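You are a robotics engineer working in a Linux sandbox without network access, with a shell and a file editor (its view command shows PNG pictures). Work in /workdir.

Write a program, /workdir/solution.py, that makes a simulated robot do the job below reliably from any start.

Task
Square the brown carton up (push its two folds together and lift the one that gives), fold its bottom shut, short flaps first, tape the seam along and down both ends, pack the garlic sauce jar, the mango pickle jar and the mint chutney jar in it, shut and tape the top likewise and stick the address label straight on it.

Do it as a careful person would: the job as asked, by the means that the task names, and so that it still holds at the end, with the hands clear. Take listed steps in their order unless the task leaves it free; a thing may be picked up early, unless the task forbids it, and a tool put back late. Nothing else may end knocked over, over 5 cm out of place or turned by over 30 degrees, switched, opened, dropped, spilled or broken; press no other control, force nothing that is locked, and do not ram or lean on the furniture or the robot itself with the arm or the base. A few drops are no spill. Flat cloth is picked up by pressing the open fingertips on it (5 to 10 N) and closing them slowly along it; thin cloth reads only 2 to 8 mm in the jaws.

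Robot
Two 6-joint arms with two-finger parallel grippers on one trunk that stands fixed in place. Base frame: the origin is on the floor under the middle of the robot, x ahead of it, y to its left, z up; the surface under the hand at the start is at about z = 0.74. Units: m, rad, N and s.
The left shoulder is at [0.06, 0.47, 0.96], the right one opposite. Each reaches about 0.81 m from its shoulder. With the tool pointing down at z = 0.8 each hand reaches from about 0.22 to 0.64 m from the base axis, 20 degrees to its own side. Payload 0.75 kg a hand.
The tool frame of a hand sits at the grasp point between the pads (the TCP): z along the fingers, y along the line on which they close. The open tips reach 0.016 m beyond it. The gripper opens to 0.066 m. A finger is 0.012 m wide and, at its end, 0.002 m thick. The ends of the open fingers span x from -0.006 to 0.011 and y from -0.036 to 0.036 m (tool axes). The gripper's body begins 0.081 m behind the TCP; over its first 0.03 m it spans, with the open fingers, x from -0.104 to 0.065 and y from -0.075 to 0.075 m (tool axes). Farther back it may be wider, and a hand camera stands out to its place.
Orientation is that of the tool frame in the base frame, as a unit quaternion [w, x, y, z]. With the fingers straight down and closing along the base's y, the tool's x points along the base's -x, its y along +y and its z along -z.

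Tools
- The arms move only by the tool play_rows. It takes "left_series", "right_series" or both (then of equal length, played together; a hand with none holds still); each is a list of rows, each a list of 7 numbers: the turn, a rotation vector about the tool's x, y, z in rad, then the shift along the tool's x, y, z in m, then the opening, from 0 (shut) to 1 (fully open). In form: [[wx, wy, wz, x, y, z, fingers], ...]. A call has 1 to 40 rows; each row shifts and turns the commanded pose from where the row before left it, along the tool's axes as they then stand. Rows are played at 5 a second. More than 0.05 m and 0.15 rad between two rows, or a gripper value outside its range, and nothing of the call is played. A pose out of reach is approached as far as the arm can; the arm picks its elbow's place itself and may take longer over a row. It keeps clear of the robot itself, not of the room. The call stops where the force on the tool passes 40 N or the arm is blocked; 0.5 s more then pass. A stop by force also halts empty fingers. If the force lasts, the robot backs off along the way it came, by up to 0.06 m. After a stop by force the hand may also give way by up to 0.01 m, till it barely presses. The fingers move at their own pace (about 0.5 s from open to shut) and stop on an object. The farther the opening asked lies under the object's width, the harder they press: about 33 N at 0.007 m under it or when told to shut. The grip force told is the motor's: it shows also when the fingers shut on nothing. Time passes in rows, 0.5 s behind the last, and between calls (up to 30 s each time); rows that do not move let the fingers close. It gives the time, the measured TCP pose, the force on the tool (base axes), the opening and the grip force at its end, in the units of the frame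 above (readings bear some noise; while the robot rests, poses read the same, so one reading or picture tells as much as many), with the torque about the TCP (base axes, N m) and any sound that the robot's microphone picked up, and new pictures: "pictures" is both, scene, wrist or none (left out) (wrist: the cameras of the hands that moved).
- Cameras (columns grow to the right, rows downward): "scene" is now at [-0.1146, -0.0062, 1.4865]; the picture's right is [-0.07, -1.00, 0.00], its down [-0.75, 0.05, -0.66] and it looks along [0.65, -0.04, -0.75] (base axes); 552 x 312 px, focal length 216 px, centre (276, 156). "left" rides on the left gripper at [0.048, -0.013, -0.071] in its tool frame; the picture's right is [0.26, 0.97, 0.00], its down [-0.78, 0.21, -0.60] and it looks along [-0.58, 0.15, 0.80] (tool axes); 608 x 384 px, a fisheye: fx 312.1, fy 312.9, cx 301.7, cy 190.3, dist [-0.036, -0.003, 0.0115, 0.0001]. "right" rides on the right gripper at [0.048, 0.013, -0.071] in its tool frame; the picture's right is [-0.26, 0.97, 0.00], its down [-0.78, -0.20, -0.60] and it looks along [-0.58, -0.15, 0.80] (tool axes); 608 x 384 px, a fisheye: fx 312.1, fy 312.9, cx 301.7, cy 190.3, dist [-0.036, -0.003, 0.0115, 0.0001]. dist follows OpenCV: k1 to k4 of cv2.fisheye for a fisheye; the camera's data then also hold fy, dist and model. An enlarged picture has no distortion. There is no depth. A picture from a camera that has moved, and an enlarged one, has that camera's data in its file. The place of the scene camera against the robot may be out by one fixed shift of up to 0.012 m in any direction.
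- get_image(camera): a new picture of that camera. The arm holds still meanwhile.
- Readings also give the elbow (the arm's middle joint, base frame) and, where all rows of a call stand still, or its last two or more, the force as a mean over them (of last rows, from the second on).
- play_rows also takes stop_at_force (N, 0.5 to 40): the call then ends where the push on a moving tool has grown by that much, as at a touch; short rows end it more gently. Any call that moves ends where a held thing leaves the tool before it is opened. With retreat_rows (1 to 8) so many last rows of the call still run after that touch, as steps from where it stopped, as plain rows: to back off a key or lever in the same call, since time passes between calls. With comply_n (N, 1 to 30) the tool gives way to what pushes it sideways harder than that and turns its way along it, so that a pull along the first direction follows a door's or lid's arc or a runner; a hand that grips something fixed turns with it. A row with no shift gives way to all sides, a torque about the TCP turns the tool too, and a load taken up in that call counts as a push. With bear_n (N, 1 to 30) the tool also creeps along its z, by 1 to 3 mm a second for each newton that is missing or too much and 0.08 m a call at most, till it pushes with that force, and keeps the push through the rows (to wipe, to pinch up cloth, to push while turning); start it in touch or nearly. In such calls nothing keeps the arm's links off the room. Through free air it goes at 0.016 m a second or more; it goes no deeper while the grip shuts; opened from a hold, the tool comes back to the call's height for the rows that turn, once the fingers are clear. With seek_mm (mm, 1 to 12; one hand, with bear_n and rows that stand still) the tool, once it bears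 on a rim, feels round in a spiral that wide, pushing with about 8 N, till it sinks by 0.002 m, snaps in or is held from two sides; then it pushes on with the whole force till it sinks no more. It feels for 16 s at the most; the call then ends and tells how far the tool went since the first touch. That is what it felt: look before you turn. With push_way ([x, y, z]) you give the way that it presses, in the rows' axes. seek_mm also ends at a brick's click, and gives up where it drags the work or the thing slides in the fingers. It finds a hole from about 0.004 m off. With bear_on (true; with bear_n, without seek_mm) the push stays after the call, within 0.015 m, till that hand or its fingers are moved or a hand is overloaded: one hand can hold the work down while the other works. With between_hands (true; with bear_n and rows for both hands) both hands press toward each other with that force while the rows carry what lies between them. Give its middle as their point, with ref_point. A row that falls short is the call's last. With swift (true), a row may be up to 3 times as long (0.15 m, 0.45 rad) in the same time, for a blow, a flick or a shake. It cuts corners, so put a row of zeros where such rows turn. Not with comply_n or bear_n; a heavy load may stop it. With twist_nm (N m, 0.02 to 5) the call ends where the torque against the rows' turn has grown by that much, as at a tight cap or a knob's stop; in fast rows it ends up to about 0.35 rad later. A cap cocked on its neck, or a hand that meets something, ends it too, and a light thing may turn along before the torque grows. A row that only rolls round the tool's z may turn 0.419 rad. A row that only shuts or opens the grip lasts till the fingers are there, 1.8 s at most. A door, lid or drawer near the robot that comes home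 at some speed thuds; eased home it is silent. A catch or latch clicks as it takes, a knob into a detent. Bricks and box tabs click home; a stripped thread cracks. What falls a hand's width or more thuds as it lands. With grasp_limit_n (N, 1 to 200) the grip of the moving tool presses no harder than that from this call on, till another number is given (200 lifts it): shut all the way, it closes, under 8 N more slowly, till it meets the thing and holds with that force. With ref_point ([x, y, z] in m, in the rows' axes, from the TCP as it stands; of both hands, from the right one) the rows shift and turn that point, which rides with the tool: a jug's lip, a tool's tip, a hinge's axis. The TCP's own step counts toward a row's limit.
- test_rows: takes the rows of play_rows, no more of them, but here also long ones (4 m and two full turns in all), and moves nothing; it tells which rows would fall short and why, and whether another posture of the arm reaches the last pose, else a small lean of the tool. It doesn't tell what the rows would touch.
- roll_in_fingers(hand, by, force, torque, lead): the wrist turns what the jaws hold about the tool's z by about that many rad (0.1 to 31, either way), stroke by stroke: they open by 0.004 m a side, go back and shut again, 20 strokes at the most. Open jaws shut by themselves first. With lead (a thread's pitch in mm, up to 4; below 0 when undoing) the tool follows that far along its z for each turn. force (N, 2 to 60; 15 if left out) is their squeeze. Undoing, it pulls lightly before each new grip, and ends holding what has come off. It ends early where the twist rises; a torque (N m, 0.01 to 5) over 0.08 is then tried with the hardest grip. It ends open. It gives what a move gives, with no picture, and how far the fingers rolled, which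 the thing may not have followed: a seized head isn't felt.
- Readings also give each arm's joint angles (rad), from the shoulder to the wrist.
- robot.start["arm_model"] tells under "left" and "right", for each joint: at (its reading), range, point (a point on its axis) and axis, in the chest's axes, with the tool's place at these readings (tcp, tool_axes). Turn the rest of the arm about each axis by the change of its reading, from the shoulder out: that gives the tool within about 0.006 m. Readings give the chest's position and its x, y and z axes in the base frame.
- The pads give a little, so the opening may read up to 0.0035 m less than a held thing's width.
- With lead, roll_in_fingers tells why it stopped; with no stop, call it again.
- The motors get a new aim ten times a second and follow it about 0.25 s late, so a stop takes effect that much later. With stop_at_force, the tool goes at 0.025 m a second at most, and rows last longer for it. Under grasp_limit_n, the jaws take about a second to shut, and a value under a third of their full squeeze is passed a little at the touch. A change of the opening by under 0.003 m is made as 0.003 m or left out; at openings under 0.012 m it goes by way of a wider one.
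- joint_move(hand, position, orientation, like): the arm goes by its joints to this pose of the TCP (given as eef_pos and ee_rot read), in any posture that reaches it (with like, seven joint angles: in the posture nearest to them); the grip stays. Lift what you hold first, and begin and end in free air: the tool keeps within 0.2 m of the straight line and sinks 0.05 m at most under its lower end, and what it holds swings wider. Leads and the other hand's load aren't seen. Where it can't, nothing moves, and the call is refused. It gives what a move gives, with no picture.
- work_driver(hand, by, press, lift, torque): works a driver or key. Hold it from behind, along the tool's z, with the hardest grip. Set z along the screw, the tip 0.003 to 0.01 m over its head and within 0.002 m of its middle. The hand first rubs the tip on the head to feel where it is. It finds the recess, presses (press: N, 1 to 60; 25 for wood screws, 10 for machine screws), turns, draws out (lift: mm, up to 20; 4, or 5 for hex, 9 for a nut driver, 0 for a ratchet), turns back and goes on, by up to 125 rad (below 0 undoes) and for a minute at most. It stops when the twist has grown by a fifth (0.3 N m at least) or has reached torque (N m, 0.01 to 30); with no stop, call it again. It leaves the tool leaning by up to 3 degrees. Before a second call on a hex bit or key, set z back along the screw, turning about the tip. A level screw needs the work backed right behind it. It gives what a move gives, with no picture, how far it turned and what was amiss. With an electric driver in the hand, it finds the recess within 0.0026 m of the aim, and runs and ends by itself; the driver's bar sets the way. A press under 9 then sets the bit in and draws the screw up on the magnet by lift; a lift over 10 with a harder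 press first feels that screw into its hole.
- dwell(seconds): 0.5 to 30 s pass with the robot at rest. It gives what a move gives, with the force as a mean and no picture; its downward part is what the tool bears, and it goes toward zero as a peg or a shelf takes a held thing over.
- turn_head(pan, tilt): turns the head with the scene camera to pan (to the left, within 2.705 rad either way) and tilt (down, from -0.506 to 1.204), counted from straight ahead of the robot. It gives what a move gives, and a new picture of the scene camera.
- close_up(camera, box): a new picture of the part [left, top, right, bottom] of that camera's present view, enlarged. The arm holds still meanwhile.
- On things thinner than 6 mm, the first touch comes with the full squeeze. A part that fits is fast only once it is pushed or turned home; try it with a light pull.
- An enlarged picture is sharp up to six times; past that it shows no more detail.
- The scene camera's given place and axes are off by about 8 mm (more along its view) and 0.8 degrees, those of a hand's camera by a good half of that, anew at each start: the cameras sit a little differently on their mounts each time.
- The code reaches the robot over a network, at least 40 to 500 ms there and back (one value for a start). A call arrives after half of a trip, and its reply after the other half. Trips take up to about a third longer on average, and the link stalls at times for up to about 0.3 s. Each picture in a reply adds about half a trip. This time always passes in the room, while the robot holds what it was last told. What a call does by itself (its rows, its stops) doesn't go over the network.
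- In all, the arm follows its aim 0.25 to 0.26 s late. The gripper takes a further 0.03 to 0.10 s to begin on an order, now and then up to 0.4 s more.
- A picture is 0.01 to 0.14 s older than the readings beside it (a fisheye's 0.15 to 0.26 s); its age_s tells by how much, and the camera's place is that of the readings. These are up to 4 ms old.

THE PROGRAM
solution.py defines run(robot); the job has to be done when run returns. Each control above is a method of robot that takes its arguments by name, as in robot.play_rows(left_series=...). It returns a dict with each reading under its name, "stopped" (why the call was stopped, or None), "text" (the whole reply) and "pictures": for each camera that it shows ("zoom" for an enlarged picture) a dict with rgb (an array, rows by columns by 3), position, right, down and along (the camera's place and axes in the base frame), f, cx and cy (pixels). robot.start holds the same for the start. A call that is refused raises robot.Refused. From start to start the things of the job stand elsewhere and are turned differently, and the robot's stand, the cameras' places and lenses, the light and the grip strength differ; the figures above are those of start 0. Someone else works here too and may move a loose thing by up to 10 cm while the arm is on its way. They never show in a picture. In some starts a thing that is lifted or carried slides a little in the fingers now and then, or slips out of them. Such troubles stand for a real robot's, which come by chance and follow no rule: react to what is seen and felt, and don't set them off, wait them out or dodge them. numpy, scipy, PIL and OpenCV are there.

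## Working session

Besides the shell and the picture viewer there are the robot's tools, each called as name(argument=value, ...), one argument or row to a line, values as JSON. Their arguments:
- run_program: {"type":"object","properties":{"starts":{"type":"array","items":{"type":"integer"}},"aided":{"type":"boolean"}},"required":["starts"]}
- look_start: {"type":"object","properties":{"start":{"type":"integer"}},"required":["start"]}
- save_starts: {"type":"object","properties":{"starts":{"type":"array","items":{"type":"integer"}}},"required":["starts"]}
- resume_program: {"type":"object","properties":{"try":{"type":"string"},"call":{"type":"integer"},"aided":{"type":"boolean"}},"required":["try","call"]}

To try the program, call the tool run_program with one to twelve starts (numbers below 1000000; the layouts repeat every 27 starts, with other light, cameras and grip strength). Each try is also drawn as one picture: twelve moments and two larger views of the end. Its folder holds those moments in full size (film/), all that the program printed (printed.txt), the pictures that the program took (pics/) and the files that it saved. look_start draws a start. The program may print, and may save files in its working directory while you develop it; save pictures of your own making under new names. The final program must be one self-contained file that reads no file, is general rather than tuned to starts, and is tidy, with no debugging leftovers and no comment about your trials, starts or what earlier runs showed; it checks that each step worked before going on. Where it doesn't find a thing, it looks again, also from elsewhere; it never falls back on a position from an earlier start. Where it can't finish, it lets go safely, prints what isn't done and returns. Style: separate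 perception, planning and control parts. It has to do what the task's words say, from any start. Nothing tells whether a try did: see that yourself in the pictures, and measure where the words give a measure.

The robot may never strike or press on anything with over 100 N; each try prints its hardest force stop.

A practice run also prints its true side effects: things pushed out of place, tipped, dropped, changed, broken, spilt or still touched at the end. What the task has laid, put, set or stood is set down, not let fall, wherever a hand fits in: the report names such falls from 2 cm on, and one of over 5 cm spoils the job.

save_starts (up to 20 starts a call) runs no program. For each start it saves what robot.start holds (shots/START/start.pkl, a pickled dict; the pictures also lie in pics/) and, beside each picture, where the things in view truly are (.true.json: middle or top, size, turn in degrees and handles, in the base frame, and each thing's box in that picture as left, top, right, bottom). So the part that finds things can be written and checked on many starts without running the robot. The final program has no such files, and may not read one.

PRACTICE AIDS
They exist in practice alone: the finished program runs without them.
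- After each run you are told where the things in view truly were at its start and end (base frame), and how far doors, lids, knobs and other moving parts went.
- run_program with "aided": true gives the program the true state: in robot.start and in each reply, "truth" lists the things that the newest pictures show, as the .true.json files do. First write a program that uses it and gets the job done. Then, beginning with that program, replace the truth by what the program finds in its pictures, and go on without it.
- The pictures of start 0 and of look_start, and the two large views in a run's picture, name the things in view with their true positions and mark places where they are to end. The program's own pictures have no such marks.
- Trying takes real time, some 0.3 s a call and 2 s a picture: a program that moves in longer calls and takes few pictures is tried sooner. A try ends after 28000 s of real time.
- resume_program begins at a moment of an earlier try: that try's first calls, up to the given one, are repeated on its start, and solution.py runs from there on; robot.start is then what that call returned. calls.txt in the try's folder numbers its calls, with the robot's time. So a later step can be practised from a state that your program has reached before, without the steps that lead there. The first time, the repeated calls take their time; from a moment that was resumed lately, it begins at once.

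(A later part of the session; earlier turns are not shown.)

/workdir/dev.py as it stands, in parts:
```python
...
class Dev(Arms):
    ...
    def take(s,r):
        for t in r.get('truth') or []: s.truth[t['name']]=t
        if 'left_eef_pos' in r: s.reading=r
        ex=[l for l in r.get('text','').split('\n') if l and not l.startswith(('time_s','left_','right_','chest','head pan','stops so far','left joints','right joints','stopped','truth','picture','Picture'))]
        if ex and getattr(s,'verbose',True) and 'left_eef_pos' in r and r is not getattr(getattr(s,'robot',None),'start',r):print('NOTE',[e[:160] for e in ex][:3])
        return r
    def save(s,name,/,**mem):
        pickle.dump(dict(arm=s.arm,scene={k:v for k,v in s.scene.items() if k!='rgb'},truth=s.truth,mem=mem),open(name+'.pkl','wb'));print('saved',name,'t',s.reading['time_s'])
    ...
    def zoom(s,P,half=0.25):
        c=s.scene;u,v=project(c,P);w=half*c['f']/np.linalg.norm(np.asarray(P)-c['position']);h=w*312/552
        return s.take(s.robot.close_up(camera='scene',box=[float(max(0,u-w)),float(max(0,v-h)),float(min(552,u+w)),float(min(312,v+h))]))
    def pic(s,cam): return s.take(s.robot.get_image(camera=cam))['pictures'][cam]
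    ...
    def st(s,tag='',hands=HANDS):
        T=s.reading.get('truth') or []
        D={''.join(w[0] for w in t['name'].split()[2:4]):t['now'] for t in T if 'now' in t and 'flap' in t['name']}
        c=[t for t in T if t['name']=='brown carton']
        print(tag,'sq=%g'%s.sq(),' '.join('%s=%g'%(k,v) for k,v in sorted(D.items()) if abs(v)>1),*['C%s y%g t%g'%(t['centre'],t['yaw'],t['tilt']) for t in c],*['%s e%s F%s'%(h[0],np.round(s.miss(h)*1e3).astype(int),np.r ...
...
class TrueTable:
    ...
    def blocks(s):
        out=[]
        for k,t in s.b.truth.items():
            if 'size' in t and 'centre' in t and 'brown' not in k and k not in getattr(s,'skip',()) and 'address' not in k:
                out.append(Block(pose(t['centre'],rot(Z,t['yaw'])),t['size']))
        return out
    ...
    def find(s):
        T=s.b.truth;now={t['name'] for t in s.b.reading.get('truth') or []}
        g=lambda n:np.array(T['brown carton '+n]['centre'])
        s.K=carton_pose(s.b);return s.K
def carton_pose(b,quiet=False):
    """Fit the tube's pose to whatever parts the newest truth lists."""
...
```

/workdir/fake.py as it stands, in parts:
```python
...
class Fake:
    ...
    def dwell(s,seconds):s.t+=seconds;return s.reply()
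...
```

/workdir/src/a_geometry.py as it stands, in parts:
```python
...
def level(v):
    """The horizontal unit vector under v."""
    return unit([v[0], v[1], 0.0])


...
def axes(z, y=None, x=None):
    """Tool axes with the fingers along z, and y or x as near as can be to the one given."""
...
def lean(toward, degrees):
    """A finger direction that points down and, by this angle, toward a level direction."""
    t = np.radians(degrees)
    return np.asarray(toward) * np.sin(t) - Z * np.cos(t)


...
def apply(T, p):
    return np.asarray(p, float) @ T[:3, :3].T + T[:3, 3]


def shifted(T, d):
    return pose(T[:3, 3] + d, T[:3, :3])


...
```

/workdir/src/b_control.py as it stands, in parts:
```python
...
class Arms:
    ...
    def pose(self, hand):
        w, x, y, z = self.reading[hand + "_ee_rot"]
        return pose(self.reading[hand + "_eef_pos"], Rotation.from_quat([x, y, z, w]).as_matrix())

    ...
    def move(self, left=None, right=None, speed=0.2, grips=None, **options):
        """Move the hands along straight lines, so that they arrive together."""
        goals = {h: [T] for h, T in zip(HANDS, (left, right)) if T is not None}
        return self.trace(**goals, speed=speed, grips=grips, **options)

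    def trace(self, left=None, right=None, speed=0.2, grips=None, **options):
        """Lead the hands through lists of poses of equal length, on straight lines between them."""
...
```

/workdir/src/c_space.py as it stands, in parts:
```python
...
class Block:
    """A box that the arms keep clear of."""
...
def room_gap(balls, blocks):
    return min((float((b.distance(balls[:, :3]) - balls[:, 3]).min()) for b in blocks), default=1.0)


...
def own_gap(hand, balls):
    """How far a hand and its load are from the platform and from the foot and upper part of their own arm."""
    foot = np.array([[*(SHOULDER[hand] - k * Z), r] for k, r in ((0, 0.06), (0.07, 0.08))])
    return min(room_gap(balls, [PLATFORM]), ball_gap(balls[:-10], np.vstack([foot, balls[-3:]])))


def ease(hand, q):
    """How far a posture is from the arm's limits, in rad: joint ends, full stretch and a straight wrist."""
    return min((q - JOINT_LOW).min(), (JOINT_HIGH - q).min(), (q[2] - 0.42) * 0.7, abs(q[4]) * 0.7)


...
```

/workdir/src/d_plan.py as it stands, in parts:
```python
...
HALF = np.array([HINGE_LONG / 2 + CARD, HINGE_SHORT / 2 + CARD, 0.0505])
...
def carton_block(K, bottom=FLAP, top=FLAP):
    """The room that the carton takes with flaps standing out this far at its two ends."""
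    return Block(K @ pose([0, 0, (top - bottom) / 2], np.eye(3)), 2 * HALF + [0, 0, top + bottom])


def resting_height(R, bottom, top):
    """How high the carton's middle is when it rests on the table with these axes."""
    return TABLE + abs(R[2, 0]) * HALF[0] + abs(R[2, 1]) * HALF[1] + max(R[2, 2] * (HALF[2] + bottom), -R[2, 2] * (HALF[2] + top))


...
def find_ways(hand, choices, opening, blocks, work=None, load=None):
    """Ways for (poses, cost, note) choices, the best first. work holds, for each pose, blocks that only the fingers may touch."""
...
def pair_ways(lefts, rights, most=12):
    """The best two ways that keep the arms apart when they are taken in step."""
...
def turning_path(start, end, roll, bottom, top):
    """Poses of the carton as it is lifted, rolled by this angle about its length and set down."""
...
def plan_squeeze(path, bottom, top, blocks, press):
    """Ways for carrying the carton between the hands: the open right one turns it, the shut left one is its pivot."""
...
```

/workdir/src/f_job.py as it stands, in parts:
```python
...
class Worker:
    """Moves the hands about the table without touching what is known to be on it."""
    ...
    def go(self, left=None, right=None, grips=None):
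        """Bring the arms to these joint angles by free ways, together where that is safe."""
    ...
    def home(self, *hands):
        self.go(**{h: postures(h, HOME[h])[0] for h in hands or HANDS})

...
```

```bash
cd /workdir; cat src/c_space.py src/d_plan.py src/f_job.py dev.py
```

```text
from a_geometry import *

# ======================================================================
# Planning: free space
# ======================================================================

TABLE = 0.74


class Block:
    """A box that the arms keep clear of."""

    def __init__(self, T, size):
        self.T, self.half = T, np.asarray(size, float) / 2

    def distance(self, points):
        d = np.abs((points - self.T[:3, 3]) @ self.T[:3, :3]) - self.half
        return np.linalg.norm(np.maximum(d, 0), axis=1) + np.minimum(d.max(axis=1), 0)


def standing(middle, yaw, size):
    """A block that stands on the table."""
    return Block(pose([middle[0], middle[1], TABLE + size[2] / 2], rot(Z, yaw)), size)


PLATFORM = Block(pose([-0.125, 0, 0.7], np.eye(3)), [0.6, 1.24, 0.28])
TABLE_TOP = Block(pose([0.7, 0, TABLE - 0.1], np.eye(3)), [1.1, 3.0, 0.2])

FINGER_BALLS = np.array([[0.0, 0.002, 0.010, 0.006], [0.002, 0.005, -0.008, 0.009],
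                         [0.004, 0.008, -0.03, 0.013], [0.005, 0.012, -0.06, 0.019]])
HAND_BALLS = np.array([[0, y, -0.1, 0.023] for y in (-0.054, -0.027, 0, 0.027, 0.054)]
                      + [[0.044, y, -0.084, 0.023] for y in (-0.012, 0.012)]
                      + [[-0.045, 0, -0.112, 0.03], [-0.076, 0, -0.108, 0.029], [0.03, 0, -0.115, 0.03],
                         [0, 0, -0.135, 0.04], [0, 0, -0.168, 0.04], [0, 0, -0.2, 0.04]])
FINGERS = 2 * len(FINGER_BALLS)


def hand_balls(T, opening, load=None):
    """Balls (x, y, z, radius) that fill a hand at this pose, the fingers first, and what it holds."""
    finger = FINGER_BALLS + [0, opening * JAW / 2, 0, 0]
    balls = np.vstack([finger, finger * [1, -1, 1, 1], HAND_BALLS] + ([] if load is None else [load]))
    return np.column_stack([apply(T, balls[:, :3]), balls[:, 3]])


def arm_balls(hand, q, opening, load=None):
    elbow, wrist, T = links(hand, q)
    t = np.linspace(0, 1, 7)[:, None]
    line = np.vstack([wrist + t[1:] * (elbow - wrist), elbow + t[1:5] * (SHOULDER[hand] - elbow)])
    return np.vstack([hand_balls(T, opening, load), np.column_stack([line, np.full(len(line), 0.038)])])


def room_gap(balls, blocks):
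    return min((float((b.distance(balls[:, :3]) - balls[:, 3]).min()) for b in blocks), default=1.0)


def ball_gap(a, b):
    return float((np.linalg.norm(a[:, None, :3] - b[:, :3], axis=2) - a[:, 3:] - b[:, 3]).min())


def own_gap(hand, balls):
    """How far a hand and its load are from the platform and from the foot and upper part of their own arm."""
    foot = np.array([[*(SHOULDER[hand] - k * Z), r] for k, r in ((0, 0.06), (0.07, 0.08))])
    return min(room_gap(balls, [PLATFORM]), ball_gap(balls[:-10], np.vstack([foot, balls[-3:]])))


def ease(hand, q):
    """How far a posture is from the arm's limits, in rad: joint ends, full stretch and a straight wrist."""
    return min((q - JOINT_LOW).min(), (JOINT_HIGH - q).min(), (q[2] - 0.42) * 0.7, abs(q[4]) * 0.7)


def joint_paths(hand, poses):
    """The unbroken joint paths through a list of poses, one for each way of the wrist."""
    found = []
    for q in postures(hand, poses[0]):
        path = [q]
        for T in poses[1:]:
            q = inverse(hand, T, path[-1])
            if q is None or np.abs(q - path[-1]).max() > 1.2:
                break
            path.append(q)
        if len(path) == len(poses) and all(within_limits(q) for q in path):
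            found.append(path)
    return found


def between(a, b, step=0.08):
    n = int(np.abs((b - a) * [1.5, 1.5, 1, 0.6, 0.6, 0.4]).max() / step) + 2
    return [a + (b - a) * t for t in np.linspace(0, 1, n)]


def find_route(start, goal, gap, wanted=0.03):
    """Joint angles to pass on the way to a goal so that gap(q) stays near what is wanted or what the ends allow."""
    ends = [(q, min(gap(q), wanted)) for q in (start, goal)]

    def free(a, b):
        for q in between(a, b):
            needed = min(wanted, *(g + 0.03 * np.abs(q - e).max() for e, g in ends)) - 0.004
            if gap(q) < needed:
                return False
        return True

    if free(start, goal):
        return [goal]
    rng = np.random.default_rng(0)
    trees = [[[start]], [[goal]]]
    for turn in range(600):
        grown, other = trees[turn % 2], trees[1 - turn % 2]
        mix = rng.uniform()
        q = start * mix + goal * (1 - mix) + [0, -0.3, -0.1, 0, 0, 0] + rng.normal(size=6) * (0.2 + turn / 600)
        q = np.clip(q, JOINT_LOW + 0.1, JOINT_HIGH - 0.1)
        branch = min(grown, key=lambda b: np.abs(b[-1] - q).sum() + 0.5 * len(b))
        if gap(q) < wanted or not free(branch[-1], q):
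            continue
        grown.append(branch + [q])
        for rest in sorted(other, key=lambda b: np.abs(b[-1] - q).sum() + 0.5 * len(b))[:2]:
            if free(q, rest[-1]):
                route = grown[-1] + rest[::-1]
                return (route if turn % 2 == 0 else route[::-1])[1:]
    raise Trouble("there is no free way for the arm")
from c_space import *
import itertools

# ======================================================================
# Planning: the carton and the hands' ways round it
# ======================================================================

# The carton's frame lies in the middle of its walls: x along it, z from its bottom to its top.
HINGE_LONG, HINGE_SHORT, CARD = 0.21, 0.14, 0.0037
HALF = np.array([HINGE_LONG / 2 + CARD, HINGE_SHORT / 2 + CARD, 0.0505])
FLAP = 0.069


def carton_block(K, bottom=FLAP, top=FLAP):
    """The room that the carton takes with flaps standing out this far at its two ends."""
    return Block(K @ pose([0, 0, (top - bottom) / 2], np.eye(3)), 2 * HALF + [0, 0, top + bottom])


def resting_height(R, bottom, top):
    """How high the carton's middle is when it rests on the table with these axes."""
    return TABLE + abs(R[2, 0]) * HALF[0] + abs(R[2, 1]) * HALF[1] + max(R[2, 2] * (HALF[2] + bottom), -R[2, 2] * (HALF[2] + top))


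class Way:
    """A joint path for one hand and how good it is: 1 with room and ease to spare, under 0 if it cannot be taken."""

    def __init__(self, hand, poses, path, opening, load, merit, note):
        self.hand, self.poses, self.path, self.merit, self.note = hand, poses, path, merit, note
        self.balls = [arm_balls(hand, q, opening, load) for q in path]


def find_ways(hand, choices, opening, blocks, work=None, load=None):
    """Ways for (poses, cost, note) choices, the best first. work holds, for each pose, blocks that only the fingers may touch."""
    ways = []
    for poses, cost, note in choices:
        for path in joint_paths(hand, poses):
            merit = min(min(ease(hand, q) for q in path) / 0.25, 1.0)
            if merit < 0:
                continue
            way = Way(hand, poses, path, opening, load, merit, note)
            every = np.vstack(way.balls)
            gaps = [room_gap(every, blocks)] + [own_gap(hand, b) for b in way.balls]
            for i, balls in enumerate(way.balls):
                gaps.append(0.01 + room_gap(balls[FINGERS:], [TABLE_TOP] + (work[i] if work else [])))
            way.merit = min(merit, min(gaps) / 0.03)
            if way.merit > 0:
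                way.merit -= cost
                ways.append(way)
    return sorted(ways, key=lambda w: -w.merit)


def pair_ways(lefts, rights, most=12):
    """The best two ways that keep the arms apart when they are taken in step."""
    best = None
    for a, b in itertools.product(lefts[:most], rights[:most]):
        merit = min(a.merit, b.merit) + 0.2 * max(a.merit, b.merit)
        if best is None or merit > best[0]:
            gap = min(ball_gap(p, q) for p, q in zip(a.balls, b.balls))
            merit += min(gap / 0.03 - 1, 0)
            if gap > 0 and (best is None or merit > best[0]):
                best = (merit, a, b)
    if best is None:
        raise Trouble("the hands find no way round the carton")
    return best[1:]


def turning_path(start, end, roll, bottom, top):
    """Poses of the carton as it is lifted, rolled by this angle about its length and set down."""
    yaw = (yaw_of(end[:3, 0]) - yaw_of(start[:3, 0]) + 180) % 360 - 180
    n = int(abs(roll) / 15) + 1 if roll else 5
    path = [start]
    for t in np.linspace(0, 1, n):
        R = rot(Z, yaw * t) @ start[:3, :3] @ rot(X, roll * t)
        p = start[:3, 3] + (end[:3, 3] - start[:3, 3]) * t
        p[2] = max(resting_height(R, bottom, top) + 0.02, TABLE + 0.13)
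        path.append(pose(p, R))
    return path + [end]


def plan_squeeze(path, bottom, top, blocks, press):
    """Ways for carrying the carton between the hands: the open right one turns it, the shut left one is its pivot."""
    steps = [path[0]] * 2 + path + [path[-1]] * 2
    out = [0.04, 0.012] + [-press] * len(path) + [0.012, 0.04]
    share = np.clip((np.arange(len(steps)) - 3) / (len(path) - 3), 0, 1)
    work = [[carton_block(K, bottom, top)] for K in steps]

    def at_wall(K, side, R, spot, gap):
        normal = side * K[:3, 0]
        edge = 0.006 * abs(R[:, 0] @ normal)
        return put([0, 0, TIP], apply(K, [side * HALF[0], *spot]) + normal * (gap + edge), R)

    rights, lefts = [], []
    for line, first, last in itertools.product(range(0, 360, 30), (-45, -25, 0, 25, 45), (-45, -25, 0, 25, 45)):
        poses = []
        for K, gap, t in zip(steps, out, share):
            y = K[:3, :3] @ rot(X, line) @ Y
            z = rot(y, first + (last - first) * t) @ -K[:3, 0]
            poses.append(at_wall(K, 1, axes(z, y=y), (0, 0), gap))
        rights.append((poses, 0.001 * (abs(first) + abs(last)) + 0.001 * abs(first - last), (line, first, last)))
    for down, first, last, roll in itertools.product((20, 35, 50), (-30, 0, 30), (-30, 0, 30), (-60, 0, 60)):
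        poses = []
        for K, gap, t in zip(steps, out, share):
            z = lean(rot(Z, first + (last - first) * t) @ level(K[:3, 0]), 90 - down)
            poses.append(at_wall(K, -1, rot(z, roll) @ axes(z, x=-Z), (0, 0), gap))
        lefts.append((poses, 0.001 * (down + abs(first) + abs(last)) + 0.0005 * abs(roll), (down, first, last, roll)))
    slack = [[Block(w[0].T, 2 * w[0].half - [2 * press, 0, 0])] for w in work]
    return pair_ways(find_ways("left", lefts, 0.0, blocks, slack), find_ways("right", rights, 1.0, blocks, slack))
from b_control import *
from d_plan import *

# ======================================================================
# The job
# ======================================================================

HOME = {"left": pose([0.25, 0.42, 1.08], axes(lean(X, 10), x=-X)), "right": pose([0.25, -0.42, 1.08], axes(lean(X, 10), x=-X))}
OTHER = {"left": "right", "right": "left"}


class Worker:
    """Moves the hands about the table without touching what is known to be on it."""

    def __init__(self, arms, table):
        self.arms, self.table = arms, table
        self.load = {h: None for h in HANDS}

    def balls(self, hand, q=None, opening=None):
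        arm = self.arms.arm[hand]
        return arm_balls(hand, arm.aim if q is None else q, arm.opening if opening is None else opening, self.load[hand])

    def go(self, left=None, right=None, grips=None):
        """Bring the arms to these joint angles by free ways, together where that is safe."""
        goals = {h: q for h, q in zip(HANDS, (left, right)) if q is not None}
        grips = {h: (grips or {}).get(h, self.arms.arm[h].opening) for h in HANDS}
        wide = {h: max(grips[h], self.arms.arm[h].opening) for h in HANDS}
        blocks = self.table.blocks() + self.table.carton_blocks() + [TABLE_TOP]
        for order in itertools.permutations(goals):
            where, routes = {h: self.arms.arm[h].aim for h in HANDS}, {}
            try:
                for h in order:
                    other = self.balls(OTHER[h], where[OTHER[h]], wide[OTHER[h]])

                    def gap(q):
                        balls = self.balls(h, q, wide[h])
                        return min(room_gap(balls, blocks), own_gap(h, balls), ball_gap(balls, other))

                    routes[h] = find_route(where[h], goals[h], gap)
                    where[h] = goals[h]
                break
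            except Trouble:
                routes = None
        if routes is None:
            raise Trouble("there is no free way for the arms")
        swept = [np.vstack([self.balls(h, q, wide[h]) for a, b in zip([self.arms.arm[h].aim] + r, r) for q in between(a, b, 0.2)])
                 for h, r in routes.items()]
        turns = [routes] if len(routes) == 2 and ball_gap(*swept) > 0.02 else [{h: r} for h, r in routes.items()]
        for turn in turns:
            if not self.arms.swing(**turn, grips=grips):
                raise Trouble("an arm was stopped on its way")

    def home(self, *hands):
        self.go(**{h: postures(h, HOME[h])[0] for h in hands or HANDS})

    def carry(self, start, end, roll, bottom, top):
        """Squeeze the carton between the hands by its short walls, roll it and set it down."""
        arms = self.arms
        path = turning_path(start, end, roll, bottom, top)
        left, right = plan_squeeze(path, bottom, top, self.table.blocks(), 0.012)
        print("carry", left.note, left.merit, right.note, right.merit)
        self.go(left.path[0], right.path[0], grips={"left": 0.0, "right": 1.0})
        arms.trace(left.poses[1:3], right.poses[1:3], speed=0.05)
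        arms.st("squeezed")
        arms.trace(left.poses[3:-3], right.poses[3:-3], speed=0.12)
        arms.st("rolled")
        arms.move(shifted(left.poses[-3], -0.003 * Z), shifted(right.poses[-3], -0.003 * Z), speed=0.05)
        arms.st("down")
        arms.trace(left.poses[-2:], right.poses[-2:], speed=0.05)
        arms.st("free")
import sys,time,pickle
sys.path.insert(0,'/workdir/src')
from b_control import *
from lib import project,ray,hit
np.set_printoptions(precision=4,suppress=True,linewidth=170)
class Dev(Arms):
    def __init__(s,robot,state=None):
        s.truth={};s.scene=robot.start.get('pictures',{}).get('scene');s.take(robot.start);s.ncall=0
        if state is None: Arms.__init__(s,robot)
        else:
            s.robot=robot;s.halted=None;d=pickle.load(open(state,'rb'));s.arm=d['arm'];s.scene=d['scene'];s.truth={**d['truth'],**s.truth};s.mem=d.get('mem')
    def take(s,r):
        for t in r.get('truth') or []: s.truth[t['name']]=t
        if 'left_eef_pos' in r: s.reading=r
        ex=[l for l in r.get('text','').split('\n') if l and not l.startswith(('time_s','left_','right_','chest','head pan','stops so far','left joints','right joints','stopped','truth','picture','Picture'))]
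        if ex and getattr(s,'verbose',True) and 'left_eef_pos' in r and r is not getattr(getattr(s,'robot',None),'start',r):print('NOTE',[e[:160] for e in ex][:3])
        return r
    def save(s,name,/,**mem):
        pickle.dump(dict(arm=s.arm,scene={k:v for k,v in s.scene.items() if k!='rgb'},truth=s.truth,mem=mem),open(name+'.pkl','wb'));print('saved',name,'t',s.reading['time_s'])
    def play(s,paths,**kw):
        ok=Arms.play(s,paths,**kw)
        if not ok:print('HALTED',s.halted[:150])
        return ok
    def zoom(s,P,half=0.25):
        c=s.scene;u,v=project(c,P);w=half*c['f']/np.linalg.norm(np.asarray(P)-c['position']);h=w*312/552
        return s.take(s.robot.close_up(camera='scene',box=[float(max(0,u-w)),float(max(0,v-h)),float(min(552,u+w)),float(min(312,v+h))]))
    def pic(s,cam): return s.take(s.robot.get_image(camera=cam))['pictures'][cam]
    def sq(s):
        for t in s.reading.get('truth') or []:
            if t['name'] in('brown carton left wall','brown carton right wall'):return t['now']
            if t['name']=='brown carton back wall':return 180-t['now']
        return -1
    def st(s,tag='',hands=HANDS):
        T=s.reading.get('truth') or []
        D={''.join(w[0] for w in t['name'].split()[2:4]):t['now'] for t in T if 'now' in t and 'flap' in t['name']}
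        c=[t for t in T if t['name']=='brown carton']
        print(tag,'sq=%g'%s.sq(),' '.join('%s=%g'%(k,v) for k,v in sorted(D.items()) if abs(v)>1),*['C%s y%g t%g'%(t['centre'],t['yaw'],t['tilt']) for t in c],*['%s e%s F%s'%(h[0],np.round(s.miss(h)*1e3).astype(int),np.round(s.reading[h+'_wrist_force']).astype(int)) for h in hands])
    def cframe(s):
        c=s.truth['brown carton'];C=np.array(c['centre']);C[2]=0.74;u=heading(c['yaw']);return C,u,np.cross(Z,u)
    def goto(s,left=None,right=None,grips=None):
        return s.swing(**{h:[postures(h,T)[0]] for h,T in zip(HANDS,(left,right)) if T is not None},grips=grips)
def campose(h,pos,tgt,near=None):
    m=1 if h=='right' else -1
    Rt=np.column_stack([unit([-0.26*m,0.97,0]),unit([-0.78,-0.2*m,-0.6]),unit([-0.58,-0.15*m,0.8])])
    al=unit(np.asarray(tgt)-pos);best=None
    for k in range(0,360,10):
        dn=rot(al,k)@unit(np.cross(al,[0.3,0.9,0.1]));Rw=np.column_stack([np.cross(dn,al),dn,al])
        U,_,V=np.linalg.svd(Rw@Rt.T);T=put([0.048,0.013*m,-0.071],pos,U@V)
        for q in postures(h,T)[:1]:
            if within_limits(q,0.1):
                c=T[2,2]+0.1*abs(q[5])+0.1*abs(q[3])
                if best is None or c<best[0]:best=(c,T)
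def best_posture(h,poses):
    best=None
    for q0 in postures(h,poses[0]):
        q=q0;m=9
        for T in poses:
            q=inverse(h,T,q)
            if q is None:m=-9;break
            m=min(m,(q-JOINT_LOW).min(),(JOINT_HIGH-q).min(),abs(q[4])-0.1)
        if best is None or m>best[0]:best=(m,q0)
    return best
ROLLER=np.array([0.1415,-0.0505,0])
def gunpose(p,s,psi):
    t=np.radians(psi);gg=-(np.cos(t)*s+np.sin(t)*Z);ll=-np.sin(t)*s+np.cos(t)*Z
    return put(ROLLER,p,np.column_stack([gg,ll,np.cross(gg,ll)]))

def wzoom(b,h,P,half):
    c=b.pic(h);u,v=project(c,P);w=max(40,half*c['f']/np.linalg.norm(np.asarray(P)-c['position']));hh=w*0.7
    return b.robot.close_up(camera=h,box=[float(max(0,u-w)),float(max(0,v-hh)),float(min(608,u+w)),float(min(384,v+hh))])
def gunfit(t,guess):
    c=np.array(t['centre']);h=np.array(t['handles'][0])-c
    def f(v):
        R=rot_exp(v)@guess[:3,:3]
        return np.r_[(R@[-0.094,-0.017,0]-h)*1e3,np.degrees(np.arccos(R[2,2]))-t['tilt'],((yaw_of(R[:,0])-t['yaw']+180)%360-180)*np.hypot(*R[:2,0])]
    r=least_squares(f,np.zeros(3)+1e-3);return pose(c,rot_exp(r.x)@guess[:3,:3])
from f_job import *
class TrueTable:
    def __init__(s,b):s.b=b;s.ends=(FLAP,FLAP);s.K=None
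    def blocks(s):
        out=[]
        for k,t in s.b.truth.items():
            if 'size' in t and 'centre' in t and 'brown' not in k and k not in getattr(s,'skip',()) and 'address' not in k:
                out.append(Block(pose(t['centre'],rot(Z,t['yaw'])),t['size']))
        return out
    def carton_blocks(s):return [] if s.K is None else [carton_block(s.K,*s.ends)]
    def find(s):
        T=s.b.truth;now={t['name'] for t in s.b.reading.get('truth') or []}
        g=lambda n:np.array(T['brown carton '+n]['centre'])
        s.K=carton_pose(s.b);return s.K
def carton_pose(b,quiet=False):
    """Fit the tube's pose to whatever parts the newest truth lists."""
    L={t['name'][13:]:t for t in b.reading['truth'] if t['name'].startswith('brown carton') and 'inside' not in t['name']}
    th=np.radians(b.sq());e=np.array([np.cos(th),-np.sin(th),0])*0.07
    mid={'':np.array([0,0.0018,0])-e,'front':np.array([0,0.0018,0])-e,'back':e-[0,0.0018,0],'left':np.array([-0.1068,0,0]),'right':np.array([0.1068,0,0])}
    M=[];P=[]
    for n,t in L.items():
        w=n.split()
        if not w or w[1]=='wall':M.append(mid[w[0] if w else '']);P.append(t['centre'])
        else:M.append(mid[w[0]]+Z*0.0505*(1 if w[1]=='top' else -1));P.append(t['pivot'])
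    M=np.array(M);P=np.array(P);U,S,V=np.linalg.svd((P-P.mean(0)).T@(M-M.mean(0)));R=U@np.diag([1,1,np.linalg.det(U@V)])@V
    K=pose(P.mean(0)-R@M.mean(0),R)
    if not quiet:print('K',K[:3,3],'yaw %.1f'%yaw_of(K[:3,0]),'z',K[:3,2],'n',len(M),'res %.4f'%np.abs(apply(K,M)-P).max())
    return K
```

run_program(
  starts=[0],
  aided=true,
)

```text
start 0: the program ran to its end; ended at 97 s after 68 calls; force stops 0; side effects: none; picture: runs/039_start0/film.png
truly, at the start (base frame, m): brown carton middle [0.442, -0.068, 0.742], turned -69.0 degrees; garlic sauce jar middle [0.42, 0.348, 0.782], turned -90.0 degrees; brown carton inside top [0.401, -0.085, 0.813], turned -69.0 degrees; mango pickle jar middle [0.42, 0.268, 0.782], turned -90.0 degrees; mint chutney jar middle [0.42, 0.188, 0.782], turned -90.0 degrees; address label middle [0.56, 0.224, 0.815], turned -101.0 degrees; brown carton left bottom flap middle [0.353, -0.066, 0.748], turned to 0.0 degrees (shut 90.0, open 0.0); brown carton front bottom flap middle [0.362, -0.1, 0.742], turned to 0.0 degrees (shut 90.0, open 0.0); brown carton left wall middle [0.429, -0.036, 0.748], turned to 2.0 degrees (shut 90.0, open 0.0); brown carton left top flap middle [0.506, -0.006, 0.748], turned to 0.0 degrees (shut 90.0, open 0.0); brown carton front top flap middle [0.523, -0.037, 0.742], turned to 0.0 degrees (shut 90.0, open 0.0); brown carton back bottom flap middle [0.413, -0.23, 0.751], turned to 0.0 degrees (shut 90.0, open 0.0); brown carton back wall middle [0.493, -0.199, 0.751], turned to 178.0 degrees (shut 90.0, open 0.0); preserves board middle [0.42, 0.268, 0.744], turned -90.0 degrees; brown carton back top flap middle [0.574, -0.167, 0.751], turned to 0.0 degrees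 (shut 90.0, open 0.0); label feeder middle [0.592, 0.217, 0.777], turned -101.0 degrees
truly, at the end (base frame, m): brown carton middle [0.48, -0.077, 0.742], turned -75.0 degrees; garlic sauce jar middle [0.42, 0.348, 0.782], turned -90.0 degrees; brown carton inside top [0.437, -0.089, 0.813], turned -75.0 degrees; mango pickle jar middle [0.42, 0.268, 0.782], turned -90.0 degrees; mint chutney jar middle [0.42, 0.188, 0.782], turned -90.0 degrees; address label middle [0.56, 0.224, 0.815], turned -101.0 degrees; brown carton left wall middle [0.471, -0.043, 0.748], turned to 2.0 degrees (shut 90.0, open 0.0); brown carton front bottom flap middle [0.397, -0.1, 0.742], turned to 0.1 degrees (shut 90.0, open 0.0); brown carton left bottom flap middle [0.391, -0.065, 0.748], turned to 0.0 degrees (shut 90.0, open 0.0); brown carton back wall middle [0.516, -0.212, 0.751], turned to 178.0 degrees (shut 90.0, open 0.0); brown carton back bottom flap middle [0.433, -0.235, 0.751], turned to 0.0 degrees (shut 90.0, open 0.0); brown carton front top flap middle [0.563, -0.055, 0.742], turned to 0.1 degrees (shut 90.0, open 0.0); brown carton left top flap middle [0.55, -0.022, 0.748], turned to 0.0 degrees (shut 90.0, open 0.0); brown carton back top flap middle [0.6, -0.19, 0.751], turned to -0.8 degrees (shut 90.0, open 0.0); preserves board middle [0.42, 0.268, 0.744], turned -90.0 degrees; carton leaflet middle [0.805, -0.166, 0.873], turned -101.0 degrees
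truly, parts that move: brown carton left bottom flap turns from 90 (shut) to 0 (open) degrees: 0 at the start, 0 to 0 on the way, 0 at the end; brown carton front bottom flap turns from 90 (shut) to 0 (open) degrees: 0 at the start, 0 to 0.1 on the way, 0.1 at the end; brown carton left wall turns from 90 (shut) to 0 (open) degrees: 2 at the start, 2 to 2 on the way, 2 at the end; brown carton left top flap turns from 90 (shut) to 0 (open) degrees: 0 at the start, 0 to 0 on the way, 0 at the end; brown carton front top flap turns from 90 (shut) to 0 (open) degrees: 0 at the start, 0 to 0.1 on the way, 0.1 at the end; brown carton back bottom flap turns from 90 (shut) to 0 (open) degrees: 0 at the start, 0 to 0 on the way, 0 at the end; brown carton back wall turns from 90 (shut) to 0 (open) degrees: 178 at the start, 178 to 178 on the way, 178 at the end; brown carton back top flap turns from 90 (shut) to 0 (open) degrees: 0 at the start, -0.8 to 0 on the way, -0.8 at the end
1 45 -1 press mm 7
     hand 27 carton 0 lag 1 | hand -48 carton -1 lag 4 | hand 24 carton 0 lag 2
     hand 25 carton 0 lag 1 | hand -48 carton -4 lag 2 | hand 23 carton 1 lag 1
0 45 -1 press mm 6
     hand 26 carton 0 lag 1 | hand -50 carton 0 lag 2 | hand 26 carton 0 lag 3
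     hand 25 carton 0 lag 0 | hand -48 carton 0 lag 2 | hand 25 carton 0 lag 2
1 25 -1 press mm 7
     hand 25 carton 25 lag 1 | hand -47 carton -47 lag 4 | hand 22 carton 21 lag 1
     hand 19 carton 18 lag -2 | hand -44 carton -43 lag 5 | hand 17 carton 17 lag -3
1 35 1 press mm 3
     hand 26 carton 27 lag -0 | hand -48 carton -48 lag 1 | hand 22 carton 15 lag -2
     hand 22 carton 21 lag -2 | hand -46 carton -9 lag 2 | hand 21 carton 16 lag -2
0 35 1 press mm 3
     hand 25 carton 24 lag 0 | hand -49 carton -41 lag 1 | hand 24 carton 14 lag 1
     hand 24 carton 22 lag -1 | hand -47 carton -28 lag 1 | hand 21 carton 14 lag -2
1 15 1 press mm 7
     hand 25 carton 24 lag 2 | hand -46 carton -46 lag 5 | hand 21 carton 20 lag 1
     hand 19 carton 17 lag -3 | hand -44 carton -44 lag 2 | hand 19 carton 17 lag -4
```

```bash
cd /workdir
cat runs/037_start0/solution.py; python - <<'E'
import re
s=open('src/d_plan.py').read()
i=s.index('def plan_squeeze')
s=s[:i]+'''def plan_squeeze(path, bottom, top, blocks, press, spot):
    """Ways for carrying the carton between the hands: the open right one turns it, the shut left one is its pivot."""
    steps = [path[0]] * 2 + path + [path[-1]] * 2
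    out = [0.04, 0.012] + [-press] * len(path) + [0.012, 0.04]
    share = np.clip((np.arange(len(steps)) - 3) / (len(path) - 3), 0, 1)
    work = [[Block(b.T, 2 * b.half - [2 * press, 0, 0])] for b in (carton_block(K, bottom, top) for K in steps)]

    def at_wall(K, side, R, gap):
        normal = side * K[:3, 0]
        edge = 0.006 * abs(R[:, 0] @ normal)
        return put([0, 0, TIP], apply(K, [side * HALF[0], *spot]) + normal * (gap + edge), R)

    rights, lefts = [], []
    for line, first, last in itertools.product(range(0, 360, 30), (-22, 0, 22), (-22, 0, 22)):
        poses = []
        for K, gap, t in zip(steps, out, share):
            y = K[:3, :3] @ rot(X, line) @ Y
            z = rot(y, first + (last - first) * t) @ -K[:3, 0]
            poses.append(at_wall(K, 1, axes(z, y=y), gap))
        tips = np.abs(spot) + 0.04 * np.abs(rot(X, line) @ Y)[1:]
        if (tips < HALF[1:] - 0.005).all():
            rights.append((poses, 0.002 * (abs(first) + abs(last)), (line, first, last)))
    for down, first, last, roll in itertools.product((10, 22), (-15, 0, 15), (-15, 0, 15), (-60, -30, 0, 30, 60)):
        poses = []
        for K, gap, t in zip(steps, out, share):
            z = lean(rot(Z, first + (last - first) * t) @ level(K[:3, 0]), 90 - down)
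            poses.append(at_wall(K, -1, rot(z, roll) @ axes(z, x=-Z), gap))
        lefts.append((poses, 0.002 * (down + abs(first) + abs(last)) + 0.0005 * abs(roll), (down, first, last, roll)))
    lefts, rights = find_ways("left", lefts, 0.0, blocks, work), find_ways("right", rights, 1.0, blocks, work)
    print([(w.note,round(w.merit,2)) for w in lefts[:3]],[(w.note,round(w.merit,2)) for w in rights[:3]])
    return pair_ways(lefts, rights)
'''
open('src/d_plan.py','w').write(s)
E
cat fake.py
```

```text
import sys
sys.path.insert(0,'/workdir')
from dev import *
def run(robot):
    b=Dev(robot,'/workdir/runs/035_start0/squared.pkl');tab=TrueTable(b);w=Worker(b,tab)
    b.pic('scene');b.take(robot.dwell(seconds=0.5))
    K=tab.find()
    R=rot(Z,-90)@rot(X,180)
    E=pose([0.46,-0.13,resting_height(R,FLAP,FLAP)],R)
    path = turning_path(K,E,-90,FLAP,FLAP)
    left, right = plan_squeeze(path, FLAP,FLAP, tab.blocks(), 0.012)
    w.go(left.path[0], right.path[0], grips={"left": 0.0, "right": 1.0})
    for t in (0,0.4,0.55,0.7,0.85,1):
        b.move(blend(left.poses[1],left.poses[2],t),blend(right.poses[1],right.poses[2],t),speed=0.05);b.st(t)
        K2=carton_pose(b,True);Ki=np.linalg.inv(K2)
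        print('   Kx',K2[:3,0],'Kz',K2[:3,2],'L',apply(Ki@b.pose('left'),[0,0,TIP]),'R',apply(Ki@b.pose('right'),[0,0.034,TIP]),apply(Ki@b.pose('right'),[0,-0.034,TIP]))
        if t in(0.4,0.7,1):b.zoom(K[:3,3],0.24);b.pic('right');b.pic('left')
"""Kinematic dry run of solution.py: python3 fake.py START [state.pkl]"""
import sys,pickle,json,runpy,os
sys.path.insert(0,'/workdir')
from dev import *
class Fake:
    class Refused(Exception):pass
    def __init__(s,n,state=None):
        s.start=pickle.load(open(f'/workdir/shots/{n}/start.pkl','rb'));s.pics=s.start['pictures'];s.t=0;s.calls=0
        th={}
        for c in('left','right','scene'):
            for t in json.load(open(f'/workdir/shots/{n}/pics/000_{c}.true.json'))['things']:th[t['name']]=t
        s.truth=list(th.values());s.start['truth']=s.truth
        s.q={h:np.array(s.start[h+'_joint angles'])[[0,1,3,4,5,6]] for h in HANDS};s.g={h:1 for h in HANDS}
        s.T={h:forward(h,s.q[h]) for h in HANDS};s.way={h:np.zeros(6) for h in HANDS};s.m=dict(s.q)
        if state:
            d=pickle.load(open(state,'rb'));s.truth=list(d['truth'].values());s.start['truth']=s.truth
            for h in HANDS:
                a=d['arm'][h];s.T[h]=a.command;s.q[h]=inverse(h,a.command,a.aim);s.g[h]=a.opening;s.m[h]=a.aim.copy()
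            s.start={**s.start,**s.reply()}
    def reply(s,**k):
        r=dict(time_s=round(s.t,1),stopped=None,text='',pictures={},truth=s.truth);s.calls+=1
        for h in HANDS:
            T=forward(h,s.m[h]);x,y,z,w=Rotation.from_matrix(T[:3,:3]).as_quat()
            r.update({h+'_eef_pos':list(T[:3,3]),h+'_ee_rot':[w,x,y,z],h+'_wrist_force':[0,0,0],h+'_torque':[0,0,0],h+'_finger_gap':s.g[h]*JAW,h+'_grasp_force':0,h+'_joint angles':list(np.insert(s.m[h],2,0))})
        r.update(k);return r
    def play_rows(s,left_series=None,right_series=None,**k):
        for h,rows in zip(HANDS,(left_series,right_series)):
            for r in rows or []:
                assert len(rows)<=40 and np.linalg.norm(r[:3])<=0.15 and np.linalg.norm(r[3:6])<=0.05 and 0<=r[6]<=1,r
                s.T[h]=s.T[h]@pose(r[3:6],rot_exp(r[:3]));q=inverse(h,s.T[h],s.q[h])
                assert within_limits(q,0),(h,q)
                if np.abs(q-s.q[h]).max()>0.6:print('JUMP',h,s.q[h],q)
                s.q[h]=q;s.g[h]=r[6];sag,band=joint_lag(h,q);s.m[h]=np.clip(s.m[h],q+sag-band,q+sag+band)
        s.t+=0.2*len(left_series or right_series)+0.7
        return s.reply()
    def joint_move(s,hand,position,orientation,like=None):
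        w,x,y,z=orientation;s.T[hand]=pose(position,Rotation.from_quat([x,y,z,w]).as_matrix());s.q[hand]=inverse(hand,s.T[hand],np.array(like)[[0,1,3,4,5,6]]);s.t+=0.9;return s.reply()
    def dwell(s,seconds):s.t+=seconds;return s.reply()
    def get_image(s,camera):
        c=dict(s.pics[camera])
        if camera!='scene':
            T0=forward(camera,np.array(pickle.load(open('/workdir/shots/0/start.pkl','rb'))[camera+'_joint angles'])[[0,1,3,4,5,6]]);c=dict(pickle.load(open('/workdir/shots/0/start.pkl','rb'))['pictures'][camera]);D=forward(camera,s.m[camera])@np.linalg.inv(T0)
            c['position']=apply(D,c['position'])
            for k in('right','down','along'):c[k]=D[:3,:3]@c[k]
        return dict(pictures={camera:c},text='')
    def close_up(s,camera,box):
        assert box[0]<box[2] and box[1]<box[3],box
        return dict(pictures={'zoom':s.get_image(camera)['pictures'][camera]},text='')
    def turn_head(s,pan,tilt):return s.reply(pictures={'scene':s.pics['scene']})
if __name__=='__main__':
    f=Fake(int(sys.argv[1]),sys.argv[2] if len(sys.argv)>2 else None);os.chdir('/workdir/tmp')
    runpy.run_path('/workdir/solution.py')['run'](f);print('dry run ok: t=%.0f calls=%d'%(f.t,f.calls))
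```

```bash
cd /workdir; cat > solution.py <<'E'
import sys
sys.path.insert(0,'/workdir')
from dev import *
def run(robot):
    b=Dev(robot,'/workdir/runs/035_start0/squared.pkl');tab=TrueTable(b);w=Worker(b,tab)
    b.pic('scene');b.take(robot.dwell(seconds=0.5))
    K=tab.find()
    for yaw in(-70,-55,-90):
      for spot in ((-0.02,0),(-0.04,0),(-0.055,0)):
        R=rot(Z,yaw)@rot(X,180)
        E=pose([0.46,-0.13,resting_height(R,FLAP,FLAP)],R)
        path = turning_path(K,E,-90 if 0 else 90,FLAP,FLAP)
        print(yaw,spot,np.abs(path[-2][:3,:3]-R).max().round(2),end=' ')
        try: plan_squeeze(path, FLAP,FLAP, tab.blocks(), 0.012,spot)
        except Trouble as e:print(e)
E
python fake.py 0 runs/035_start0/squared.pkl
```

```text
K [ 0.486  -0.1579  0.8135] yaw -70.2 z [0.9409 0.3386 0.0013] n 11 res 0.0037
-70 (-0.02, 0) 2.0 [((22, 0, 0, 0), 0.96), ((22, 0, 0, 0), 0.96), ((22, 0, 0, -30), 0.94)] []
the hands find no way round the carton
-70 (-0.04, 0) 2.0 [((22, 0, 0, -30), 0.94), ((22, 0, 0, -30), 0.94), ((22, 0, 0, 60), 0.93)] []
the hands find no way round the carton
-70 (-0.055, 0) 2.0 [((22, 0, 0, -30), 0.94), ((22, 0, 0, -30), 0.94), ((22, -15, 0, -30), 0.91)] []
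the hands find no way round the carton
-55 (-0.02, 0) 2.0 [((10, 15, 0, 0), 0.95), ((10, 15, 0, -30), 0.94), ((10, 15, 0, 30), 0.94)] []
the hands find no way round the carton
-55 (-0.04, 0) 2.0 [((10, 0, 0, 0), 0.98), ((10, 0, 0, 30), 0.96), ((10, 0, 0, 60), 0.95)] []
the hands find no way round the carton
-55 (-0.055, 0) 2.0 [((10, 0, 0, 0), 0.98), ((10, -15, 0, 0), 0.95), ((10, 0, 15, 0), 0.95)] []
the hands find no way round the carton
-90 (-0.02, 0) 2.0 [((22, 0, 0, 0), 0.96), ((22, 0, 0, 0), 0.96), ((22, 0, 0, -30), 0.94)] []
the hands find no way round the carton
-90 (-0.04, 0) 2.0 [((22, 0, 0, 0), 0.96), ((22, 0, 0, 0), 0.96), ((22, 0, 0, -30), 0.94)] []
the hands find no way round the carton
-90 (-0.055, 0) 2.0 [((22, 0, 0, 0), 0.96), ((22, 0, 0, 0), 0.96), ((22, 0, 0, -30), 0.94)] []
the hands find no way round the carton
dry run ok: t=0 calls=2
```

```bash
cd /workdir; sed -i 's/-90 if 0 else 90/-90/' solution.py; python fake.py 0 runs/035_start0/squared.pkl; python - <<'E'
import pickle
d=pickle.load(open('/workdir/runs/035_start0/squared.pkl','rb'))
for k,t in d['truth'].items():
    if 'brown' not in k:print(k,{a:b for a,b in t.items() if a in('centre','size','yaw','handles')})
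E
```

```text
K [ 0.486  -0.1579  0.8135] yaw -70.2 z [0.9409 0.3386 0.0013] n 11 res 0.0037
-70 (-0.02, 0) 0.0 [((22, 0, 0, 0), 0.96), ((22, 0, 0, 0), 0.96), ((22, 0, 0, -30), 0.94)] [((300, 22, 0), 0.01), ((270, 22, -22), 0.01)]
-70 (-0.04, 0) 0.0 [((22, 0, 0, -30), 0.94), ((22, 0, 0, -30), 0.94), ((22, 0, 0, 60), 0.93)] [((60, -22, 22), 0.09), ((270, 22, -22), 0.06), ((90, -22, 22), -0.02)]
-70 (-0.055, 0) 0.0 [((22, 0, 0, -30), 0.94), ((22, 0, 0, -30), 0.94), ((22, -15, 0, -30), 0.91)] [((90, -22, 22), 0.09), ((270, 0, -22), 0.06), ((270, 22, -22), -0.09)]
-55 (-0.02, 0) 0.0 [((10, 15, 0, 0), 0.95), ((10, 15, 0, -30), 0.94), ((10, 15, 0, 30), 0.94)] []
the hands find no way round the carton
-55 (-0.04, 0) 0.0 [((10, 0, 0, 0), 0.98), ((10, 0, 0, 30), 0.96), ((10, 0, 0, 60), 0.95)] []
the hands find no way round the carton
-55 (-0.055, 0) 0.0 [((10, 0, 0, 0), 0.98), ((10, -15, 0, 0), 0.95), ((10, 0, 15, 0), 0.95)] []
the hands find no way round the carton
-90 (-0.02, 0) 0.0 [((22, 0, 0, 0), 0.96), ((22, 0, 0, 0), 0.96), ((22, 0, 0, -30), 0.94)] [((270, 22, -22), 0.21), ((270, 22, -22), 0.21), ((270, 22, 0), 0.04)]
-90 (-0.04, 0) 0.0 [((22, 0, 0, 0), 0.96), ((22, 0, 0, 0), 0.96), ((22, 0, 0, -30), 0.94)] [((270, 22, -22), 0.4), ((270, 22, -22), np.float64(0.38)), ((300, 22, 22), 0.38)]
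-90 (-0.055, 0) 0.0 [((22, 0, 0, 0), 0.96), ((22, 0, 0, 0), 0.96), ((22, 0, 0, -30), 0.94)] [((90, -22, 22), 0.26), ((270, 22, -22), 0.26), ((90, -22, 22), 0.26)]
dry run ok: t=0 calls=2Traceback (most recent call last):
  File "<stdin>", line 2, in <module>
ModuleNotFoundError: No module named 'b_control'
```

```bash
cd /workdir; cat >> dev.py <<'E'
def explain(way,tab):
    names=[k for k,t in tab.b.truth.items() if 'size' in t and 'centre' in t and 'brown' not in k and k not in getattr(tab,'skip',()) and 'address' not in k]
    print(way.hand,way.note,'merit %.2f'%way.merit)
    for q,balls in zip(way.path,way.balls):
        g={n.split()[-2][:5]:room_gap(balls,[bl]) for n,bl in zip(names,tab.blocks())};g['own']=own_gap(way.hand,balls);g['table']=room_gap(balls[FINGERS:],[TABLE_TOP])
        print('   ',q.round(2),'ease %.2f'%ease(way.hand,q),{k:round(float(v),3) for k,v in g.items() if v<0.04})
E
cat > solution.py <<'E'
import sys
sys.path.insert(0,'/workdir')
from dev import *
def run(robot):
    b=Dev(robot,'/workdir/runs/035_start0/squared.pkl');tab=TrueTable(b);w=Worker(b,tab)
    b.pic('scene');b.take(robot.dwell(seconds=0.5))
    K=tab.find()
    for yaw in(-70,-90):
      for spot in ((-0.04,0),):
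        R=rot(Z,yaw)@rot(X,180)
        E=pose([0.46,-0.13,resting_height(R,FLAP,FLAP)],R)
        path = turning_path(K,E,-90,FLAP,FLAP)
        l,r=plan_squeeze(path, FLAP,FLAP, tab.blocks(), 0.012,spot);explain(r,tab)
E
python fake.py 0 runs/035_start0/squared.pkl
```

```text
K [ 0.486  -0.1579  0.8135] yaw -70.2 z [0.9409 0.3386 0.0013] n 11 res 0.0037
[((22, 0, 0, -30), 0.94), ((22, 0, 0, -30), 0.94), ((22, 0, 0, 60), 0.93)] [((60, -22, 22), 0.09), ((270, 22, -22), 0.06), ((90, -22, 22), -0.02)]
right (60, -22, 22) merit 0.09
    [-0.01  1.17  0.74  1.04  1.94  1.59] ease 0.05 {'tape': 0.005, 'carto': 0.015}
    [0.04 1.12 0.84 1.05 1.88 1.57] ease 0.10 {'tape': 0.005, 'carto': 0.013}
    [0.08 1.09 0.91 1.06 1.83 1.56] ease 0.14 {'tape': 0.006, 'carto': 0.024}
    [0.08 0.98 0.92 1.09 1.87 1.64] ease 0.24 {'carto': 0.024}
    [0.08 1.07 0.85 1.23 1.92 1.92] ease 0.15 {'carto': 0.026}
    [0.08 1.07 0.92 1.35 1.89 2.16] ease 0.16 {'carto': 0.025}
    [0.08 1.   1.07 1.44 1.81 2.36] ease 0.22 {'carto': 0.031}
    [0.08 0.93 1.25 1.49 1.69 2.53] ease 0.29 {}
    [0.08 0.86 1.4  1.51 1.54 2.7 ] ease 0.35 {}
    [0.1  0.8  1.52 1.49 1.38 2.9 ] ease 0.16 {}
    [0.1  0.85 1.51 1.5  1.37 2.86] ease 0.19 {}
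    [0.05 0.87 1.47 1.46 1.41 2.88] ease 0.18 {}
    [-0.    0.89  1.42  1.42  1.45  2.9 ] ease 0.16 {'tape': 0.021}
[((22, 0, 0, 0), 0.96), ((22, 0, 0, 0), 0.96), ((22, 0, 0, -30), 0.94)] [((270, 22, -22), 0.4), ((270, 22, -22), np.float64(0.38)), ((300, 22, 22), 0.38)]
right (270, 22, -22) merit 0.40
    [-0.03  0.98  1.1   1.05  1.69 -2.18] ease 0.25 {'tape': 0.029, 'carto': 0.028}
    [ 0.02  0.94  1.17  1.08  1.64 -2.19] ease 0.28 {'tape': 0.032, 'carto': 0.027}
    [ 0.06  0.92  1.22  1.1   1.59 -2.2 ] ease 0.30 {'carto': 0.036}
    [ 0.06  0.81  1.22  1.1   1.64 -2.1 ] ease 0.41 {'carto': 0.036}
    [ 0.06  0.88  1.19  1.21  1.71 -1.86] ease 0.34 {'carto': 0.034}
    [ 0.05  0.88  1.26  1.34  1.71 -1.65] ease 0.34 {}
    [ 0.05  0.84  1.42  1.49  1.67 -1.48] ease 0.38 {}
    [ 0.05  0.79  1.62  1.65  1.59 -1.36] ease 0.43 {}
    [ 0.07  0.74  1.83  1.83  1.49 -1.27] ease 0.49 {}
    [ 0.11  0.69  2.02  2.03  1.37 -1.19] ease 0.53 {}
    [ 0.11  0.75  2.    2.04  1.39 -1.23] ease 0.47 {'tape': 0.022}
    [ 0.05  0.75  2.01  1.97  1.42 -1.22] ease 0.47 {'tape': 0.022}
    [-0.03  0.75  2.01  1.9   1.44 -1.21] ease 0.47 {'tape': 0.015}
dry run ok: t=0 calls=2
```

```bash
cd /workdir; cat > solution.py <<'E'
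import sys
sys.path.insert(0,'/workdir')
from dev import *
def run(robot):
    b=Dev(robot,'/workdir/runs/035_start0/squared.pkl');tab=TrueTable(b);w=Worker(b,tab)
    b.pic('scene');b.take(robot.dwell(seconds=0.5))
    K=tab.find()
    R=rot(Z,-90)@rot(X,180)
    E=pose([0.46,-0.11,resting_height(R,FLAP,FLAP)],R)
    path = turning_path(K,E,-90,FLAP,FLAP)
    left,right=plan_squeeze(path, FLAP,FLAP, tab.blocks(), 0.012,(-0.04,0))
    w.go(left.path[0], right.path[0], grips={"left": 0.0, "right": 1.0})
    def rep(t):
        b.zoom(K[:3,3]+0.03*Z,0.3);b.take(robot.dwell(seconds=0.5));b.st(t)
        K2=carton_pose(b);Ki=np.linalg.inv(K2)
        print('   L',apply(Ki@b.pose('left'),[0,0,TIP]),'R',apply(Ki@b.pose('right'),[0,0.034,TIP]),apply(Ki@b.pose('right'),[0,-0.034,TIP]))
    b.trace(left.poses[1:3],right.poses[1:3],speed=0.05);rep('squeezed')
    b.trace(left.poses[3:4],right.poses[3:4],speed=0.1);rep('lifted')
    b.trace(left.poses[4:7],right.poses[4:7],speed=0.1);rep('half')
    b.trace(left.poses[7:-3],right.poses[7:-3],speed=0.1);rep('rolled')
    b.move(shifted(left.poses[-3], -0.003 * Z), shifted(right.poses[-3], -0.003 * Z), speed=0.05);rep('down')
    b.trace(left.poses[-2:], right.poses[-2:], speed=0.05);rep('free')
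    tab.find();w.home();rep('home')
    b.save('stood')
E
python fake.py 0 runs/035_start0/squared.pkl | tail -3
```

```text
   L [-0.6231 -0.2499 -0.0235] R [ 0.1361 -0.2528 -0.2947] [ 0.2    -0.2528 -0.3181]
saved stood t 24.8
dry run ok: t=25 calls=17
```

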